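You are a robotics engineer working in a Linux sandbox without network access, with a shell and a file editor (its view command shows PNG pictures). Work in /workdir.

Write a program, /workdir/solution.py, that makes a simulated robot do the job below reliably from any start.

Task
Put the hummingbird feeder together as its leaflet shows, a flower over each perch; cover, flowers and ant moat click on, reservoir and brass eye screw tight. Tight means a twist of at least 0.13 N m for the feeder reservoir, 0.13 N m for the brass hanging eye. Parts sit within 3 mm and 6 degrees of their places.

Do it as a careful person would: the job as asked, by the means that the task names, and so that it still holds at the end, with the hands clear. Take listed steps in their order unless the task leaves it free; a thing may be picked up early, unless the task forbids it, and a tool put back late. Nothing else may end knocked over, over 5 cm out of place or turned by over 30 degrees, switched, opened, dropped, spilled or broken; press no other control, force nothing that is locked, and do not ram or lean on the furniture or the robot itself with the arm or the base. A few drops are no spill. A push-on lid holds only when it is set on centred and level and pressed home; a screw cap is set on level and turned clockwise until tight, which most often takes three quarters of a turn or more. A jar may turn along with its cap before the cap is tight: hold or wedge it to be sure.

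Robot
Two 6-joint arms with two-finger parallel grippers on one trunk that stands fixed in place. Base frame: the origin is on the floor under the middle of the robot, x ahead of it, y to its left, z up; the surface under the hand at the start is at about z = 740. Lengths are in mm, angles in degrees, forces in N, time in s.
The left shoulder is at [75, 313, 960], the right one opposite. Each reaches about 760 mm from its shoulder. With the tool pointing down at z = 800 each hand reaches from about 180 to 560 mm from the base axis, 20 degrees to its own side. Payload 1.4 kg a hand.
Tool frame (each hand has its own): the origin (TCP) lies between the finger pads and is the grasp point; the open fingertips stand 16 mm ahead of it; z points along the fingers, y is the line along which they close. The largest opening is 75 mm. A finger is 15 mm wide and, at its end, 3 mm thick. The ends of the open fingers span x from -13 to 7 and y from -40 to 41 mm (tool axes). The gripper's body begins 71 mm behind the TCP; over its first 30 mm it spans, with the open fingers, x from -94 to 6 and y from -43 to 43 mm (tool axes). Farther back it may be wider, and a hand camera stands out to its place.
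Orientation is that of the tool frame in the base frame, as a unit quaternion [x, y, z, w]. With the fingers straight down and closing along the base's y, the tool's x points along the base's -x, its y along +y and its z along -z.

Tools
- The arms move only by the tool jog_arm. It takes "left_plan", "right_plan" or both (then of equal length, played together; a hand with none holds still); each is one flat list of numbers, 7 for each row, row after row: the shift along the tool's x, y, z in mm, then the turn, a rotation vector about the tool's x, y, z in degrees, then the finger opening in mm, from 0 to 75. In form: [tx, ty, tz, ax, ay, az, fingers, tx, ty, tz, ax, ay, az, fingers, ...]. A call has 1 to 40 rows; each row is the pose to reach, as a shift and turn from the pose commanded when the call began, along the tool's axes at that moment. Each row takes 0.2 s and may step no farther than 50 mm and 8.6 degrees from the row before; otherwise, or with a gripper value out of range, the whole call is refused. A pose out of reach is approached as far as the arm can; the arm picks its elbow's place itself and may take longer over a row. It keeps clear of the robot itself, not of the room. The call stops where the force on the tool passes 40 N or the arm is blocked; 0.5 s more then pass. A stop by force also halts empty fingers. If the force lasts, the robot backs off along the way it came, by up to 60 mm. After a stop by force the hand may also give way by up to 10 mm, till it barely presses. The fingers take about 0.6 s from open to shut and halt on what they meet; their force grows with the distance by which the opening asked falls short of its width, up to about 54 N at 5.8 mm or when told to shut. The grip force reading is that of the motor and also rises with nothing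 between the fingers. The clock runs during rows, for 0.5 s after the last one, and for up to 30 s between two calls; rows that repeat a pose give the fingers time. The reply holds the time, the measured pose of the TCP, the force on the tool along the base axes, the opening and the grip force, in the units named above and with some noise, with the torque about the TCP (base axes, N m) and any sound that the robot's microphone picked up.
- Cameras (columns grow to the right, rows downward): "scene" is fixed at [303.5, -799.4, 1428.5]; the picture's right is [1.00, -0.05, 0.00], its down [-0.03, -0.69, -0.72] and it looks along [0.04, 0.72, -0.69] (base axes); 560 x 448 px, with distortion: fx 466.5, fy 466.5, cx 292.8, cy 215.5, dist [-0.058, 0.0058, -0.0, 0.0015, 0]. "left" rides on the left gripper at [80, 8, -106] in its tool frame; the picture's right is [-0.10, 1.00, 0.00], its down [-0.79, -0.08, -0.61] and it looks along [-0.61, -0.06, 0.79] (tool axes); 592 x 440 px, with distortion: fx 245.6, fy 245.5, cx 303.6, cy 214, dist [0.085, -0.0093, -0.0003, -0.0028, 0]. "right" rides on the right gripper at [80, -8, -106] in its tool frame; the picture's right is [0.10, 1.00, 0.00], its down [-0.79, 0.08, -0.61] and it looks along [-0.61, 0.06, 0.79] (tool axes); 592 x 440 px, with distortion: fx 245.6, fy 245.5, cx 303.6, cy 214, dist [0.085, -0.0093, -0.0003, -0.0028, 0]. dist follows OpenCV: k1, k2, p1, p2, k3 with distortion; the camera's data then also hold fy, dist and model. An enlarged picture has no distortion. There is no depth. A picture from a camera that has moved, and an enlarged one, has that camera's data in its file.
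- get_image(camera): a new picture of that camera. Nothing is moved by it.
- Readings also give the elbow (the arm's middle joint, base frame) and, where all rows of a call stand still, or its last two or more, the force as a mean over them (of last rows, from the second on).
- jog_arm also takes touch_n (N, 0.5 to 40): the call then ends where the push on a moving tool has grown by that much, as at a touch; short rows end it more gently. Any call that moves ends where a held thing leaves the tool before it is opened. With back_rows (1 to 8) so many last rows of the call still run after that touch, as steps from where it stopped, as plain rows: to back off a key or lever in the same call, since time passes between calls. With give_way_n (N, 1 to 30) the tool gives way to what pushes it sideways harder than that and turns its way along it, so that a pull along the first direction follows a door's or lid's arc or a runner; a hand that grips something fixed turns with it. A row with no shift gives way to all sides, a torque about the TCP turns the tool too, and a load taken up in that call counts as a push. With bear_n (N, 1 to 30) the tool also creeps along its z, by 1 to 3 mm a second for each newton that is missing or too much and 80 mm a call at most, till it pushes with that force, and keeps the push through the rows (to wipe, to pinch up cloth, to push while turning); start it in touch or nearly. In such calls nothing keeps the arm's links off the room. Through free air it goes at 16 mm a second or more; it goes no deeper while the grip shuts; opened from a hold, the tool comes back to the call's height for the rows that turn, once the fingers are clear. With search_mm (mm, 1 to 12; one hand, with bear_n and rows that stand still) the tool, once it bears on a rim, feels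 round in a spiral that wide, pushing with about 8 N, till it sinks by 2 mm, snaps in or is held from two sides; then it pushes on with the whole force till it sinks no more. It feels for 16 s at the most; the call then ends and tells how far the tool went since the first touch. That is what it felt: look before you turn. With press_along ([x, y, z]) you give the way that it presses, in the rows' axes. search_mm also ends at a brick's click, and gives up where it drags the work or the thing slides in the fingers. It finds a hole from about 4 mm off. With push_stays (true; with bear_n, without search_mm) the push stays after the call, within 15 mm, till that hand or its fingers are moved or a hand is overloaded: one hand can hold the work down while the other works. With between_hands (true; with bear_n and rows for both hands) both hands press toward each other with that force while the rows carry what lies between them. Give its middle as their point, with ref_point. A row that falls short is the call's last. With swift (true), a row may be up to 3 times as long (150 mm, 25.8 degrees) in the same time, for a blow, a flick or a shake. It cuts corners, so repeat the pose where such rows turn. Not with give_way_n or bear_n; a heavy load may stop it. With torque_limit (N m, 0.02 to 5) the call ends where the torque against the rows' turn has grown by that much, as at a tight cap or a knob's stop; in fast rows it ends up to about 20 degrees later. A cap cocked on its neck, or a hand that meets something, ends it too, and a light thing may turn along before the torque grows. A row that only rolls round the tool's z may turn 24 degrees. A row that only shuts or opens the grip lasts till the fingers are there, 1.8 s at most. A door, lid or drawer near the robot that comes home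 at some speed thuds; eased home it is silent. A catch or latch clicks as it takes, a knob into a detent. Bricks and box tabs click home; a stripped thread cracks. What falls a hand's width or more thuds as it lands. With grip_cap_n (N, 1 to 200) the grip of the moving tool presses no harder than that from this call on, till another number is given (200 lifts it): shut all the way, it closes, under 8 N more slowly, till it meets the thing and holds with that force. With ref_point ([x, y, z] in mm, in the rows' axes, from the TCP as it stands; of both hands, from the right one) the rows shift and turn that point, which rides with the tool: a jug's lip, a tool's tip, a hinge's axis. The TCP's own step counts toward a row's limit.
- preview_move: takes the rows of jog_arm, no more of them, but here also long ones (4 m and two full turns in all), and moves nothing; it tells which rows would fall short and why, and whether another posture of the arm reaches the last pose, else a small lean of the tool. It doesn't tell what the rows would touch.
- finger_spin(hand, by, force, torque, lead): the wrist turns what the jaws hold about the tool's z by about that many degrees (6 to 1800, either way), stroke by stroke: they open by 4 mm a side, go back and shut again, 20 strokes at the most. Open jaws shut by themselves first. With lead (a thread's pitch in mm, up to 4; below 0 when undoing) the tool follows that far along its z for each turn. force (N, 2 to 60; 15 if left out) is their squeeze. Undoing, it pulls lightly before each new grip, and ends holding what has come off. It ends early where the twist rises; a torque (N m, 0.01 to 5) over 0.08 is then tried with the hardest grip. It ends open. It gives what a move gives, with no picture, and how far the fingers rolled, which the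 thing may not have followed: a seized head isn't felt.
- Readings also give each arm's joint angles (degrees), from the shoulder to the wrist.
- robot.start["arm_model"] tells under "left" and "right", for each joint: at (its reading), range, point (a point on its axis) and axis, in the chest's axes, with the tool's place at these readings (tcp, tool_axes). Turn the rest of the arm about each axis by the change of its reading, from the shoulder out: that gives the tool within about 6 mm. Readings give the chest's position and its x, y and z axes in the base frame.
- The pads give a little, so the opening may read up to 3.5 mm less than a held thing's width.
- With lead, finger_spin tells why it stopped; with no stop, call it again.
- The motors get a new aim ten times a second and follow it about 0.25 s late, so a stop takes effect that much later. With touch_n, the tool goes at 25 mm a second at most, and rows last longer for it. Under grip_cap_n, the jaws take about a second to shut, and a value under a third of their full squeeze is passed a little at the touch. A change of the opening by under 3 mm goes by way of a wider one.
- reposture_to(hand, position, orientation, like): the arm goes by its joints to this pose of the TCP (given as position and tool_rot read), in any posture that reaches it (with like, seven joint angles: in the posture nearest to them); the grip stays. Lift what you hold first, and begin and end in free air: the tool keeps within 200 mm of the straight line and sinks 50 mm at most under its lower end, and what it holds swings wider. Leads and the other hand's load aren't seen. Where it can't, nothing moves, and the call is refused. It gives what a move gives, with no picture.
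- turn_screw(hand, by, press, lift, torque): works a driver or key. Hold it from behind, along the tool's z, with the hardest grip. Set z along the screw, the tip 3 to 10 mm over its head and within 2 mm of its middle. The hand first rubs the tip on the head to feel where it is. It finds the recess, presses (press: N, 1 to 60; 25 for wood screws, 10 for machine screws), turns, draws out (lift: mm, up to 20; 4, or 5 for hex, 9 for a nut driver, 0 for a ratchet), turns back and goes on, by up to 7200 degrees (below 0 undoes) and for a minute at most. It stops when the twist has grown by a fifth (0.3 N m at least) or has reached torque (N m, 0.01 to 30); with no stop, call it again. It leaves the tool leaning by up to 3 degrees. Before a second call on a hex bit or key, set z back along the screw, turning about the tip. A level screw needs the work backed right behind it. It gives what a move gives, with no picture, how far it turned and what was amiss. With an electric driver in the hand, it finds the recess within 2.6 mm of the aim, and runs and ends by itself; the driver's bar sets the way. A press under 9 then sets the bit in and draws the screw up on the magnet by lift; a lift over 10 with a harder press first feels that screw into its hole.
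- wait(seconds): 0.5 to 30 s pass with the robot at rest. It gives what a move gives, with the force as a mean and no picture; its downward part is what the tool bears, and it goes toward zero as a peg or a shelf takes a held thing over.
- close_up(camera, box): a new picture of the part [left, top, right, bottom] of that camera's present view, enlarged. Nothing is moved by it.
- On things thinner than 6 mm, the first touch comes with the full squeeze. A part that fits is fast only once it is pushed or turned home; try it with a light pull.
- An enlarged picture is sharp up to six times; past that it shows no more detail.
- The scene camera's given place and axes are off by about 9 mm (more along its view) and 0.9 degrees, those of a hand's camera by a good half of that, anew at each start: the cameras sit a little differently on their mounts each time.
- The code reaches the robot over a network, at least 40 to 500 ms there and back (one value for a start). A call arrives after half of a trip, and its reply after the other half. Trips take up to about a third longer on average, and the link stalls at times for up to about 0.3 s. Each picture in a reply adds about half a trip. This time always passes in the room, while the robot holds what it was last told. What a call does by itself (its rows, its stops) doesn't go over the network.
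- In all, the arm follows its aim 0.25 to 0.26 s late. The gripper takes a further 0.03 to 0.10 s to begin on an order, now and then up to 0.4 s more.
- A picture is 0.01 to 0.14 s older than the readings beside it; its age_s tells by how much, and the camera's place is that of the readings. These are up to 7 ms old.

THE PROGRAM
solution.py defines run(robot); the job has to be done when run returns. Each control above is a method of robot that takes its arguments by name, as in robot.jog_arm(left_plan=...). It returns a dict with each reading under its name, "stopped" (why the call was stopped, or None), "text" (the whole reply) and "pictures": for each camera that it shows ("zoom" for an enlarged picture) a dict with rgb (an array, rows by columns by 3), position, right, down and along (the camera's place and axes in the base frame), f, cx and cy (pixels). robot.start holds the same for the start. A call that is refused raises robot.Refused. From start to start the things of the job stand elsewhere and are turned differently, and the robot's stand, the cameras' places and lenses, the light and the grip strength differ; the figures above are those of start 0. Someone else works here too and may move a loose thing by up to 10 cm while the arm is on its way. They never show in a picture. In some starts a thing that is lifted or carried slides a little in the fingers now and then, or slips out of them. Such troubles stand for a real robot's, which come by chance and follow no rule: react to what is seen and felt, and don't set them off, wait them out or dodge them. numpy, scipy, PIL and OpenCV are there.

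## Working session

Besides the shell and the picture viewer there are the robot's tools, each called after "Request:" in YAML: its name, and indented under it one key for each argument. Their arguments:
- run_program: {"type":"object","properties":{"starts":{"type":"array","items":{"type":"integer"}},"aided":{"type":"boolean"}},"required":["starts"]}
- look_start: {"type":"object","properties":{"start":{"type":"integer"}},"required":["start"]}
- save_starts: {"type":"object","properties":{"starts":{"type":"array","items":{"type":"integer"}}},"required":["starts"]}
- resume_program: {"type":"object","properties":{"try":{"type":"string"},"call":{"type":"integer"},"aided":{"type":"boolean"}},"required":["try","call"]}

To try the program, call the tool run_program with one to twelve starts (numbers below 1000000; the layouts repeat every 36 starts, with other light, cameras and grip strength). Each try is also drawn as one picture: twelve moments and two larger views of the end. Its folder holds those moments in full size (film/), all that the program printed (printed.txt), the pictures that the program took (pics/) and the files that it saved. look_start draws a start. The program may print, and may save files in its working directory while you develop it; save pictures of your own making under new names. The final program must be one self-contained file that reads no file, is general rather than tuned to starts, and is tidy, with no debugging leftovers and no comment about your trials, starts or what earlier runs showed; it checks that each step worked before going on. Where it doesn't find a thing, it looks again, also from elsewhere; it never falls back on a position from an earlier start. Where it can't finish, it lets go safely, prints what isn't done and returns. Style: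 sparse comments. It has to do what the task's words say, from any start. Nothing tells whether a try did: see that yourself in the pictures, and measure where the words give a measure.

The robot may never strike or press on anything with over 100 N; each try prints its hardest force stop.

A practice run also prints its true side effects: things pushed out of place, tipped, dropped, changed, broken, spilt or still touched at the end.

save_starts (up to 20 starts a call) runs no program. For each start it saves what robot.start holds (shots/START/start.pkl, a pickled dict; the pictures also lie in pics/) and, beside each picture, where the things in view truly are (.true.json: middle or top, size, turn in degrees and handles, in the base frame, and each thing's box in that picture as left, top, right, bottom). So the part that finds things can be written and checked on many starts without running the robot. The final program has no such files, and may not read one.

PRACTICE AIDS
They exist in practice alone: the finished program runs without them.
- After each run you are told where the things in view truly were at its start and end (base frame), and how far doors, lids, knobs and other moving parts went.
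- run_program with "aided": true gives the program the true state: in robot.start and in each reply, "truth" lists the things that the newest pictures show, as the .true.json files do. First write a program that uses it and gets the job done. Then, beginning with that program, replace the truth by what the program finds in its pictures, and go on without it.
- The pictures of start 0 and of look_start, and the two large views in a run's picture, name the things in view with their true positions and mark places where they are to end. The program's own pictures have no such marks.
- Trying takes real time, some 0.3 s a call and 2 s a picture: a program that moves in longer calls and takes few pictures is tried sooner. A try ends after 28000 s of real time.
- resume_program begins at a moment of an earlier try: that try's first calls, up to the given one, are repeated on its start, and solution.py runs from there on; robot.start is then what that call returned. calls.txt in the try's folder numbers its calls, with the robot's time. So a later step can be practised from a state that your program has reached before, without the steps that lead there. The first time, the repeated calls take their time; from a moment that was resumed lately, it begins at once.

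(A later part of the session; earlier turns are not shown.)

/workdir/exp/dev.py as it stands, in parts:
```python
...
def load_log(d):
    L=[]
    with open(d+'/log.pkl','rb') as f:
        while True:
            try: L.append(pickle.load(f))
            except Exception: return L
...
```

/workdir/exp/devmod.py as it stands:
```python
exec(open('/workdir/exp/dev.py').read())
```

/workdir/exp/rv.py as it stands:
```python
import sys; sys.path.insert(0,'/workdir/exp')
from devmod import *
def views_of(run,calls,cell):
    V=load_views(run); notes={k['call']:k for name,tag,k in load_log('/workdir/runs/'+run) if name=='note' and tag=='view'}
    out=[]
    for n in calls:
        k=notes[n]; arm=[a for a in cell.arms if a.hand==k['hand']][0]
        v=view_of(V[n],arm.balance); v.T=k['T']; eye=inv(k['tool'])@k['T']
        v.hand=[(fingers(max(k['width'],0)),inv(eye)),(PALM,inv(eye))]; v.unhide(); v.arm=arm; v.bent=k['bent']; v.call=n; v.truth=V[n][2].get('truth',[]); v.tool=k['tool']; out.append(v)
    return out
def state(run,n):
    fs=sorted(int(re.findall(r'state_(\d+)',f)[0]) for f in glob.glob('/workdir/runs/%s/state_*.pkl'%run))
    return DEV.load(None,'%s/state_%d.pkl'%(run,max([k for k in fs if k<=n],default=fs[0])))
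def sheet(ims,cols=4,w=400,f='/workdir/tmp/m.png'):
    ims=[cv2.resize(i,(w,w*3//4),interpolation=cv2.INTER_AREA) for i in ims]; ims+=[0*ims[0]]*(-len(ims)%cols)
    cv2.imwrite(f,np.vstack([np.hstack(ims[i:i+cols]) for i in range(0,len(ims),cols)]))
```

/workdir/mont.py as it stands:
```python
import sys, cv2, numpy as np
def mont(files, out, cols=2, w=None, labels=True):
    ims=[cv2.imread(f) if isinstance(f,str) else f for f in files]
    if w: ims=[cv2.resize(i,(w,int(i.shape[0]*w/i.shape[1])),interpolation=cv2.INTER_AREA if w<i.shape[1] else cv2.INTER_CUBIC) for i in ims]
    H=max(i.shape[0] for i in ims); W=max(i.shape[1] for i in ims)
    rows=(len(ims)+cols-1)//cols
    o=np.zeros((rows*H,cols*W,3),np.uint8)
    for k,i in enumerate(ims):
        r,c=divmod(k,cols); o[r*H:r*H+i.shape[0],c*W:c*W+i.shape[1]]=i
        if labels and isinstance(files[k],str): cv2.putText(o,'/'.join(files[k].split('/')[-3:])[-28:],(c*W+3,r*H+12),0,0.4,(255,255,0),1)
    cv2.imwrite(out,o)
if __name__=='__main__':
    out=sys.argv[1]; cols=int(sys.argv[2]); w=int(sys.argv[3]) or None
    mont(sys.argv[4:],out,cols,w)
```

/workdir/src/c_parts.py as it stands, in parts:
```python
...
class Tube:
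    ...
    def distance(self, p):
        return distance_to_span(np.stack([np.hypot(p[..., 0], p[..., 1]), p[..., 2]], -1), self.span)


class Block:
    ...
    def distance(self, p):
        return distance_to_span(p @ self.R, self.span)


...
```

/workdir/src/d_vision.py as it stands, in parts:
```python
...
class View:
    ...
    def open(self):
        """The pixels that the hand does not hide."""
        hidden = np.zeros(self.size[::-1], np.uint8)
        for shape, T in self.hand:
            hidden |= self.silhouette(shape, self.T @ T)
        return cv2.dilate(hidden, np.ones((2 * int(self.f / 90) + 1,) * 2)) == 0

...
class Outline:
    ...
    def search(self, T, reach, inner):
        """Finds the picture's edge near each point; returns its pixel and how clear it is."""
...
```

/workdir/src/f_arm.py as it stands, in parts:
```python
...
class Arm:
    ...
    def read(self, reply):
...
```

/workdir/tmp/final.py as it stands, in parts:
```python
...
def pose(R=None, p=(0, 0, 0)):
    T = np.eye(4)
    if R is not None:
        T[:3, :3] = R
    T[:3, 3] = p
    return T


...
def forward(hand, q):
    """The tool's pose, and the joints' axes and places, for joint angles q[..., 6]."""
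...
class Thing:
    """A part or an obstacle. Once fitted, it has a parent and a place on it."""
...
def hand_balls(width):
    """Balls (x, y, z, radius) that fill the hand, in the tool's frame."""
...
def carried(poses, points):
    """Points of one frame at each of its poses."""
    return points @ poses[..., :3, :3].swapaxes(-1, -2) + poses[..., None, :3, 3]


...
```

```bash
cd /workdir; cat > tmp/s2.py <<'E'
exec(open('/workdir/exp/rv.py').read())
for run,ns in (('045_start6',(739,915,945)),('045_start17',(1301,1326)),('045_start2',(838,884,1027,1080,1202))):
    A=load_log('/workdir/runs/'+run); L=[x for x in A if x[0]!='note']; S={k['n']:k for a,t,k in A if a=='note' and t=='steer'}
    for n in ns:
        print(run,n)
        for m in range(n-1,n+2):
            if m not in S: print('   ',m,L[m-1][0]); continue
            k=S[m]; h=k['hand']; r=L[m-1][2]; p=[x for x in L[:m-1] if h+'_joint angles' in x[2]][-1][2]
            q=np.array(r[h+'_joint angles'])[JOINTS]; q0=np.array(p[h+'_joint angles'])[JOINTS]
            print('   ',m,'rows',k['rows'],'w %.0f'%r[h+'_width'],'dq',(q-q0).round(1),'lead',(k['aim']-q).round(1),'dp',(np.array(r[h+'_position'])-p[h+'_position']).round(1),'F',np.round(r[h+'_wrist_force']),r.get('heard') or '')
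E
python3 tmp/s2.py
```

```text
045_start6 739
    738 rows 1 w 55 dq [0. 0. 0. 0. 0. 0.] lead [-0.1  0.3 -0.2  1.4 -0.8  0.2] dp [-0.1  0.   0. ] F [ 0.  0. -0.] 
    739 rows 5 w 55 dq [ 0.1  0.2  0.1 -0.4  0.3  0. ] lead [-0.1  3.9  2.8 -0.2  0.9  0.1] dp [ 0.5 -0.2 -1.4] F [ 1.  0. 17.] 
    740 rows 20 w 55 dq [  0.9  -0.4   0.6 -10.6  -1.4 -59.1] lead [ 0.4  2.6  3.  -1.4 -0.4 -1.7] dp [-0.7 -0.4 -0.2] F [ 0. -2. 15.] 
045_start6 915
    914 rows 5 w 4 dq [-0.1  0.3  0.   0.1  0.2 -0.1] lead [ 0.1  3.8  3.2  0.  -0.4  0.1] dp [ 0.4  1.1 -2.2] F [ 1.  0. 16.] 
    915 rows 20 w 4 dq [  1.6   1.2  -1.6   8.6  -7.1 -57.6] lead [ 0.5  4.   2.2  0.5 -1.3 -1.8] dp [ 0.  -2.  -0.4] F [-3.  2. 13.] pop
    916 rows 11 w 4 dq [  0.1   0.2  -0.2   5.4   0.9 -30.3] lead [ 0.4  3.9  2.2  0.4  0.5 -1.8] dp [1.4 0.1 0. ] F [-1.  3. 13.] 
045_start6 945
    944 rows 1 w 4 dq [ 0.   0.   0.  -0.1  0.1  0. ] lead [-0.2 -0.9  0.  -1.1 -0.2 -0.2] dp [ 0.3 -0.4 -0.1] F [-0. -0.  1.] 
    945 rows 5 w 4 dq [ 0.   0.3  0.1 -0.2  0.1 -0.1] lead [0.  3.8 3.2 0.3 0.7 0.1] dp [ 0.5  0.2 -2.2] F [ 1. -2. 17.] pop
    946 rows 20 w 4 dq [ 0.2 -0.2  0.  -1.2 -0.8 -7. ] lead [  1.9   4.9   3.4  -6.2  -8.3 -52. ] dp [-0.5 -1.   1.1] F [ 0. -0.  4.] 
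045_start17 1301
    1300 rows 1 w 4 dq [ 0.   0.   0.  -0.1 -0.3  0.1] lead [ 0.2 -2.   0.4 -1.2 -0.8  0.5] dp [ 0.3 -0.9  0.1] F [2. 0. 0.] 
    1301 rows 5 w 4 dq [-0.1  0.3  0.   0.2  0.2 -0.1] lead [ 0.1  4.5  3.2 -0.3 -0.5  0.1] dp [-0.4  1.  -2.2] F [ 0.  2. 16.] pop
    1302 rows 20 w 4 dq [  1.3   0.9  -1.5   7.9  -7.2 -57.6] lead [ 0.6  4.4  2.5  0.4 -1.6 -1.9] dp [1.5 1.  0.1] F [-3.  0. 13.] 
045_start17 1326
    1325 rows 2 w 58 dq [ 0.  -0.2  0.   0.  -0.3  0.5] lead [-0.1 -2.1  0.  -0.6 -1.1  0.8] dp [ 0.4 -0.9  1.5] F [ 1.  0. -0.] 
    1326 rows 1 w 4 dq [ 0.  -0.3  0.   0.  -0.2  0.1] lead [-0.1 -1.8  0.  -0.6 -0.9  0.7] dp [-0.4 -0.7  1.8] F [ 2. -1. -0.] 
    1327 rows 5 w 4 dq [ 0.   0.3  0.1  0.1  0.3 -0.1] lead [-0.   4.5  3.2 -0.   0.7  0.1] dp [-0.6  0.4 -2. ] F [ 1.  1. 16.] 
045_start2 838
    837 rows 4 w 54 dq [ 0.1  1.2 -0.2  0.2  0.   0. ] lead [-0.1  1.1  0.2  0.3  0.2  0.3] dp [-1.2  0.9 -6.9] F [-1.  1.  0.] 
    838 rows 3 w 54 dq [-0.1  0.1  0.7 -0.5 -0.1  0.1] lead [-0.   1.4  1.  -1.6  0.2  0.2] dp [-1.2  1.3 -3.8] F [ 1. -0.  3.] pop
    839 rows 5 w 54 dq [ 0.1  0.1  0.1  0.   0.1 -0.1] lead [-0.1  1.6  1.   0.   0.   0.1] dp [-0.2  0.1 -0.5] F [ 1. -0.  3.] 
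045_start2 884
    883 rows 1 w 54 dq [ 0.   0.  -0.1  0.1  0.1  0. ] lead [-0.1 -0.8 -0.   0.4  1.1 -1. ] dp [-0.1  0.2  0.1] F [-0.  0. -1.] 
    884 rows 5 w 54 dq [0.2 0.2 0.  0.1 0.3 0.1] lead [-0.2  5.   3.2 -0.1  0.8 -0.1] dp [-0.2  0.6 -0.7] F [ 0.  3. 16.] 
    885 rows 20 w 54 dq [  0.3  -0.5   0.9 -10.7  -2.9 -58.6] lead [ 0.6  2.8  3.2 -1.2 -0.4 -2.5] dp [ 0.1  0.2 -0.2] F [ 0.  1. 14.] 
045_start2 1027
    1026 rows 5 w 27 dq [ 0.   0.1 -0.1  0.1  0.  -0.1] lead [ 0.   1.6  1.3  0.3 -0.   0.1] dp [ 0.4  0.4 -0.1] F [-0.  1.  6.] 
    1027 rows 11 w 27 dq [ -2.1   5.1  -8.3  15.8 -17.8 -70.3] lead [-0.3  2.1 -0.9  1.8 -1.3 -1.6] dp [-0.5  0.   1.4] F [-2.  2.  2.] pop
    1028 rows 3 w 27 dq [ 0.  -0.2  0.2 -0.1  0.  -0.3] lead [-0.   0.1 -0.2  0.1  0.   0.3] dp [-0.2 -0.2  0.2] F [-1. -0.  0.] 
045_start2 1080
    1079 rows 2 w 58 dq [ 0.1  1.4  0.2 -0.3  0.8  0. ] lead [ 0.   0.7 -0.2 -1.1  0.8 -0.2] dp [ 2.  -0.6 -9.7] F [-2. -2. -1.] 
    1080 rows 1 w 4 dq [ 0.  -0.2 -0.5 -0.1  0.6  0. ] lead [ 0.   0.9  0.3 -1.   0.2 -0.2] dp [2.3 0.7 3.3] F [-1.  1.  0.] pop
    1081 rows 1 w 8 dq [0.  0.1 0.1 0.  0.  0. ] lead [ 0.   0.8  0.2 -1.   0.2 -0.2] dp [ 0.2 -0.2 -0.1] F [-1. -1.  0.] 
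045_start2 1202
    1201 rows 5 w 4 dq [ 0.1  0.2  0.2 -0.2  0.  -0.1] lead [-0.1  4.3  3.1  0.5 -0.3  0. ] dp [ 0.   0.6 -1.9] F [ 1.  1. 18.] 
    1202 rows 20 w 4 dq [-1.5 -0.2  0.4 -2.9 10.  56.9] lead [-0.7  3.8  3.3  1.4  1.1  1.6] dp [-0.7  1.3 -0.3] F [-2.  0. 16.] pop
    1203 rows 20 w 4 dq [-1.  -0.3 -0.2  4.   6.4 41.2] lead [-1.1  4.6  1.4  4.1  2.8 18.8] dp [1.7 2.  1.9] F [-0.  1.  3.] 
```

```bash
cd /workdir; cat > tmp/s3.py <<'E'
exec(open('/workdir/exp/rv.py').read())
R=Thing('robot',pose(p=(0,0,TABLE))); rows=[]
def feats(h,q,w):
    T,_,pl=forward(h,q); c=SOLIDS['robot'][0].distance(carried(T,CORNERS[:,:3])-UP*TABLE)-CORNERS[:,3]
    b=hand_balls(round(w)); d=R.distance(carried(T,b[:,:3]))-b[:,3]; k=d.argmin()
    sh=np.linspace(0,1,4)[:,None]; fa=R.distance(pl[2:3]*sh+pl[3:4]*(1-sh))-52
    return c.min(),c.argmin(),d.min(),b[k].round(),fa.min(),T[:3,3].round(),carried(T,b[k:k+1,:3])[0].round()
for r in sorted(glob.glob('runs/04[235]_*')):
    if not os.path.exists(r+'/log.pkl'): continue
    L=[x for x in load_log(r) if x[0]!='note']
    for n,(name,k,rep) in enumerate(L):
        if name not in ('jog_arm','reposture_to'): continue
        h='left' if 'left_plan' in k or k.get('hand')=='left' else 'right'
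        if rep[h+'_position'][0]>330: continue
        q=np.array(rep[h+'_joint angles'])[JOINTS]; f=feats(h,q,rep[h+'_width']); bad="robot's body" in rep['text']
        if bad or f[2]<6: rows.append((bad,r[7:],n+1,h,round(rep[h+'_width']))+f)
last=None
for x in rows:
    if x[0] or last is None or x[1]!=last[1] or x[2]-last[2]>12: print(*[('%.1f'%y if isinstance(y,float) else y) for y in x]); last=x
E
python3 tmp/s3.py; grep -c refused runs/04[35]_*/say.txt | tr '\n' ' '
```

```text
False 2_start6 142 right 75 7.6 4 -7.8 [-89.  54. -78.  23.] 103.7 [265. -65. 825.] [171.   5. 881.]
False 3_start11 292 right 13 -1.4 4 2.0 [-89.  32. -78.  23.] 40.9 [ 250. -116.  776.] [181. -73. 867.]
True 3_start2 289 right 13 -2.3 4 -1.0 [-89.  32. -78.  23.] 103.9 [243.  51. 807.] [166.  81. 898.]
False 3_start2 302 right 13 0.1 4 1.7 [-89.  32. -78.  23.] 103.7 [246.  52. 809.] [169.  82. 899.]
True 3_start2 306 right 13 -7.3 4 -6.1 [-89.  32. -78.  23.] 102.9 [239.  39. 801.] [165.  74. 892.]
False 3_start2 323 right 13 1.5 4 2.7 [-89.  32. -78.  23.] 103.1 [241.  47. 808.] [168.  79. 901.]
False 3_start2 342 right 13 1.9 4 3.2 [-89.  32. -78.  23.] 102.7 [244.  48. 809.] [169.  82. 901.]
False 3_start2 355 right 13 -5.3 4 -4.6 [-89.  32. -78.  23.] 101.4 [234.  27. 802.] [165.  69. 894.]
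False 3_start2 372 right 13 3.2 4 4.6 [-89.  32. -78.  23.] 102.0 [244.  50. 810.] [171.  85. 901.]
False 3_start2 391 right 13 -2.2 4 -0.8 [-89.  32. -78.  23.] 100.8 [240.  42. 803.] [169.  81. 896.]
False 3_start2 410 right 13 1.5 0 1.5 [  89.    0. -119.   31.] 18.4 [ 241. -165.  774.] [189. -70. 876.]
False 3_start2 517 right 13 5.1 0 5.1 [  89.    0. -119.   31.] 86.3 [247. -45. 794.] [ 178. -113.  907.]
False 3_start2 530 right 13 -0.8 0 -0.8 [  89.    0. -119.   31.] 86.6 [246. -39. 790.] [ 176. -108.  901.]
False 3_start6 144 right 75 6.7 4 -8.7 [-89.  54. -78.  23.] 97.2 [265. -78. 825.] [170. -10. 881.]
False 3_start7 397 left 75 13.9 1 -5.2 [  7. -60. -52.   5.] 96.9 [217. -64. 826.] [156. -65. 878.]
False 5_start10 281 right 36 0.7 0 0.7 [  89.    0. -119.   31.] 80.9 [ 236. -116.  755.] [ 185. -149.  891.]
True 5_start11 534 right 75 16.4 4 -0.7 [-89.  54. -78.  23.] 29.9 [ 252. -226.  822.] [ 178. -138.  882.]
False 5_start12 405 right 13 3.8 4 5.9 [-89.  32. -78.  23.] 99.3 [277.  60. 788.] [185.  82. 866.]
False 5_start16 596 left 51 0.7 0 0.7 [  89.    0. -119.   31.] 67.8 [265. 429. 765.] [182. 447. 888.]
False 5_start16 894 left 75 15.3 2 -0.2 [-26.  54. -78.  23.] 17.5 [219. 168. 821.] [176. 222. 890.]
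False 5_start2 614 right 49 17.3 0 5.5 [  89.    0. -119.   31.] 72.7 [ 250. -271.  784.] [ 186. -296.  915.]
False 5_start2 995 left 50 3.1 0 3.1 [  89.    0. -119.   31.] 28.7 [249. 339. 790.] [189. 442. 879.]
False 5_start3 163 left 75 14.5 1 -3.3 [  7. -60. -52.   5.] 67.2 [219. -81. 826.] [158. -83. 878.]
False 5_start3 253 right 75 17.9 1 0.9 [ -5. -54. -78.  23.] 34.6 [ 237. -325.  808.] [ 180. -378.  863.]
True 5_start3 264 left 75 10.8 1 -6.6 [-26. -54. -78.  23.] 71.7 [ 243. -236.  819.] [ 172. -202.  878.]
False 5_start3 334 right 75 11.9 1 -4.6 [ -5. -54. -78.  23.] 11.2 [ 234. -310.  813.] [ 174. -358.  869.]
False 5_start3 353 right 75 16.0 1 -0.6 [ -5. -54. -78.  23.] 38.4 [ 233. -326.  806.] [ 178. -383.  858.]
False 5_start3 372 right 75 13.8 1 -2.9 [ -5. -54. -78.  23.] 36.1 [ 231. -326.  807.] [ 176. -382.  859.]
True 5_start3 382 right 59 -0.3 4 -9.2 [-89.  46. -78.  23.] 18.6 [ 230. -268.  839.] [ 168. -167.  885.]
False 5_start3 456 right 26 0.1 2 2.9 [-26.  32. -78.  23.] 14.0 [ 225. -259.  823.] [ 182. -209.  882.]
False 5_start6 146 right 75 7.1 4 -8.2 [-89.  54. -78.  23.] 102.0 [266. -67. 824.] [171.   1. 881.]
False 5_start6 486 right 49 8.3 0 5.4 [  89.    0. -119.   31.] 73.4 [ 268. -308.  780.] [ 186. -296.  903.]
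False 5_start7 668 left 75 16.8 1 -1.6 [  7. -60. -52.   5.] 97.4 [218. -65. 830.] [157. -61. 881.]
runs/043_start11/say.txt:2 runs/043_start12/say.txt:0 runs/043_start16/say.txt:0 runs/043_start2/say.txt:0 runs/043_start6/say.txt:0 runs/043_start7/say.txt:0 runs/045_start0/say.txt:0 runs/045_start10/say.txt:0 runs/045_start11/say.txt:1 runs/045_start12/say.txt:0 runs/045_start16/say.txt:1 runs/045_start17/say.txt:0 runs/045_start2/say.txt:0 runs/045_start3/say.txt:3 runs/045_start4/say.txt:0 runs/045_start5/say.txt:0 runs/045_start6/say.txt:1 runs/045_start7/say.txt:0 
```

```bash
cd /workdir; grep -B9 'TROUBLE the perch is not on its seat' runs/045_start7/say.txt | cut -c1-220; grep -h '] down' runs/045_*/say.txt | wc -l; python3 - <<'E'
import glob,re
for r in sorted(glob.glob('/workdir/runs/045_*/say.txt')):
    kind=None;out=[]
    for l in open(r):
        m=re.search('===== (\w+)',l)
        if m: kind=m[1]
        if kind=='perch':
            m=re.search(r'\] (down|push 2) \[(.*?)\]',l)
            if m: v=[float(x) for x in m[2].split()]; out.append('%s%.1f/%.1f'%(m[1][0],-v[2]*-1,(v[0]**2+v[1]**2)**.5))
            m=re.search(r'seated perch score ([\d.]+) shown ([\d.]+) \[(.*?)\]',l)
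            if m: v=[float(x) for x in m[3].split()]; out.append('S%s,z%.1f |'%(m[1],v[2]))
    print(r[18:25],' '.join(out))
E
```

```text
[251 336s 55c] fit track score 0.78 shown 0.54 [-0.24 -1.22  0.    0.    0.    1.28]
[257 345s 56c] peck perch [0. 1.] rise 1.1 [0.37 0.94 0.96] [ 0.99  1.4  -0.16] [ 1.22  1.58 -0.53] F [1.5 1.2 6.9]
[260 348s 56c] fit track score 0.75 shown 0.56 [-0.17 -0.31 -0.   -0.   -0.    1.32]
[268 360s 56c] peck perch [0. 1.] rise 1.2 [0.31 1.16 0.08] [-0.03  0.9  -1.21] [-1.26 -0.03 -8.59] F [1.5 0.5 1.8]
[269 361s 56c] down [-0.75 -0.04 -0.36  1.07  1.11  0.14] [1.9 1.  7.4]
[270 363s 56c] push 2 [-1.73 -0.77 -1.79  0.95  1.28  0.14] [-0.7 -0.5  7.1] 0
[275 369s 57c] fit base score 0.71 shown 0.66 [ 3.1  -3.32  0.52  0.37 -0.11 -1.43]
[276 369s 57c] fit seated perch score 0.07 shown 0.72 [-1.26  0.9   1.48  2.47 -1.36 -0.22]
[276 369s 57c]   shows perch 0.63 0.26
[276 369s 57c] TROUBLE the perch is not on its seat check_fit:171 < fit_part:159 < step:344 < assemble:369
88
start0/ d1.6/0.9 p-0.8/1.9 S1.00,z2.6 | d-0.3/1.6 p-0.7/2.1 S0.99,z1.4 |
start10 d-2.1/12.1 p-2.8/11.8 S0.45,z-0.4 | d6.5/0.4 p6.7/1.1 S0.12,z0.3 | d1.4/1.1 p1.3/1.4 S0.25,z1.4 |
start11 d4.5/3.1 p4.3/3.3 S0.08,z1.1 | d5.6/2.0 p5.6/2.1 S0.92,z6.4 | d-0.2/1.3 p-0.2/1.3 S0.99,z0.6 | d0.9/1.2 p0.9/1.2 S1.00,z1.9 |
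start12 d1.0/1.5 p0.7/2.0 S0.93,z0.9 | d-0.1/1.2 p-1.1/1.1 S0.98,z0.8 | d0.3/1.7 p0.3/1.7 S0.99,z1.8 | d2.1/3.2 p1.8/3.3 S0.98,z0.9 |
start16 d0.3/3.4 p0.3/3.5 S0.94,z1.9 | d0.0/0.8 p-0.2/0.9 S1.00,z1.8 | d0.1/1.9 p-0.5/2.3 S1.00,z3.2 | d0.5/0.6 p-0.8/0.3 S0.97,z0.6 |
start17 d2.3/1.0 p-0.1/2.1 S1.00,z2.0 | d0.3/1.6 p0.3/1.7 S0.93,z0.8 | d-0.3/2.1 p-0.4/2.2 S0.80,z-0.3 | d0.3/1.6 p0.0/1.8 S0.99,z0.8 |
start2/ d1.0/2.2 p0.8/2.5 S1.00,z1.4 | d0.9/0.8 p-0.7/0.1 S0.98,z0.3 | d0.2/0.1 p0.2/0.1 S1.00,z1.5 | d-0.9/3.3 p-1.1/3.4 S0.79,z1.1 |
start3/ d-0.3/0.2 p-0.4/0.3 S0.96,z1.5 | d1.1/0.9 p-0.7/1.1 S0.97,z0.7 |
start4/ d1.6/0.5 p-0.2/1.2 S0.98,z3.5 |
start5/ d0.3/1.2 p-0.1/1.3 S0.93,z0.8 | d0.2/3.2 p0.0/3.3 S1.00,z3.0 | d1.4/1.1 p0.6/0.9 S0.93,z0.7 | d-0.1/0.5 p-2.9/1.3 S0.95,z1.1 |
start6/ d1.8/0.3 p-0.7/1.8 S0.96,z0.9 | d2.2/0.2 p1.3/0.5 S0.96,z0.9 | d-0.2/1.7 p-0.9/1.0 S0.96,z1.1 | d-0.2/1.4 p-0.5/1.7 S1.00,z1.1 |
start7/ d0.7/0.8 p-0.8/0.1 S1.00,z2.3 | d-2.4/3.1 p-2.2/2.6 S0.95,z0.4 | d-0.4/0.8 p-1.8/1.9 S0.07,z1.5 | d1.2/0.7 p1.1/0.6 S0.41,z-0.4 | d3.0/1.1 p-2.2/2.0 S1.00,z2.1 |<stdin>:5: SyntaxWarning: invalid escape sequence '\w'
```

```bash
cd /workdir; f=""; for s in 10 11 7; do for n in $(grep 'fit seated perch' runs/045_start$s/say.txt | awk '$8<0.93{print substr($1,2)}'); do f="$f runs/045_start$s/dbg/$(printf %03d $n)_seated_perch.jpg"; done; done; echo $f; python3 mont.py tmp/m.png 4 420 $f
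```

```text
runs/045_start10/dbg/170_seated_perch.jpg runs/045_start10/dbg/308_seated_perch.jpg runs/045_start10/dbg/382_seated_perch.jpg runs/045_start11/dbg/255_seated_perch.jpg runs/045_start11/dbg/382_seated_perch.jpg runs/045_start7/dbg/276_seated_perch.jpg runs/045_start7/dbg/622_seated_perch.jpg
```

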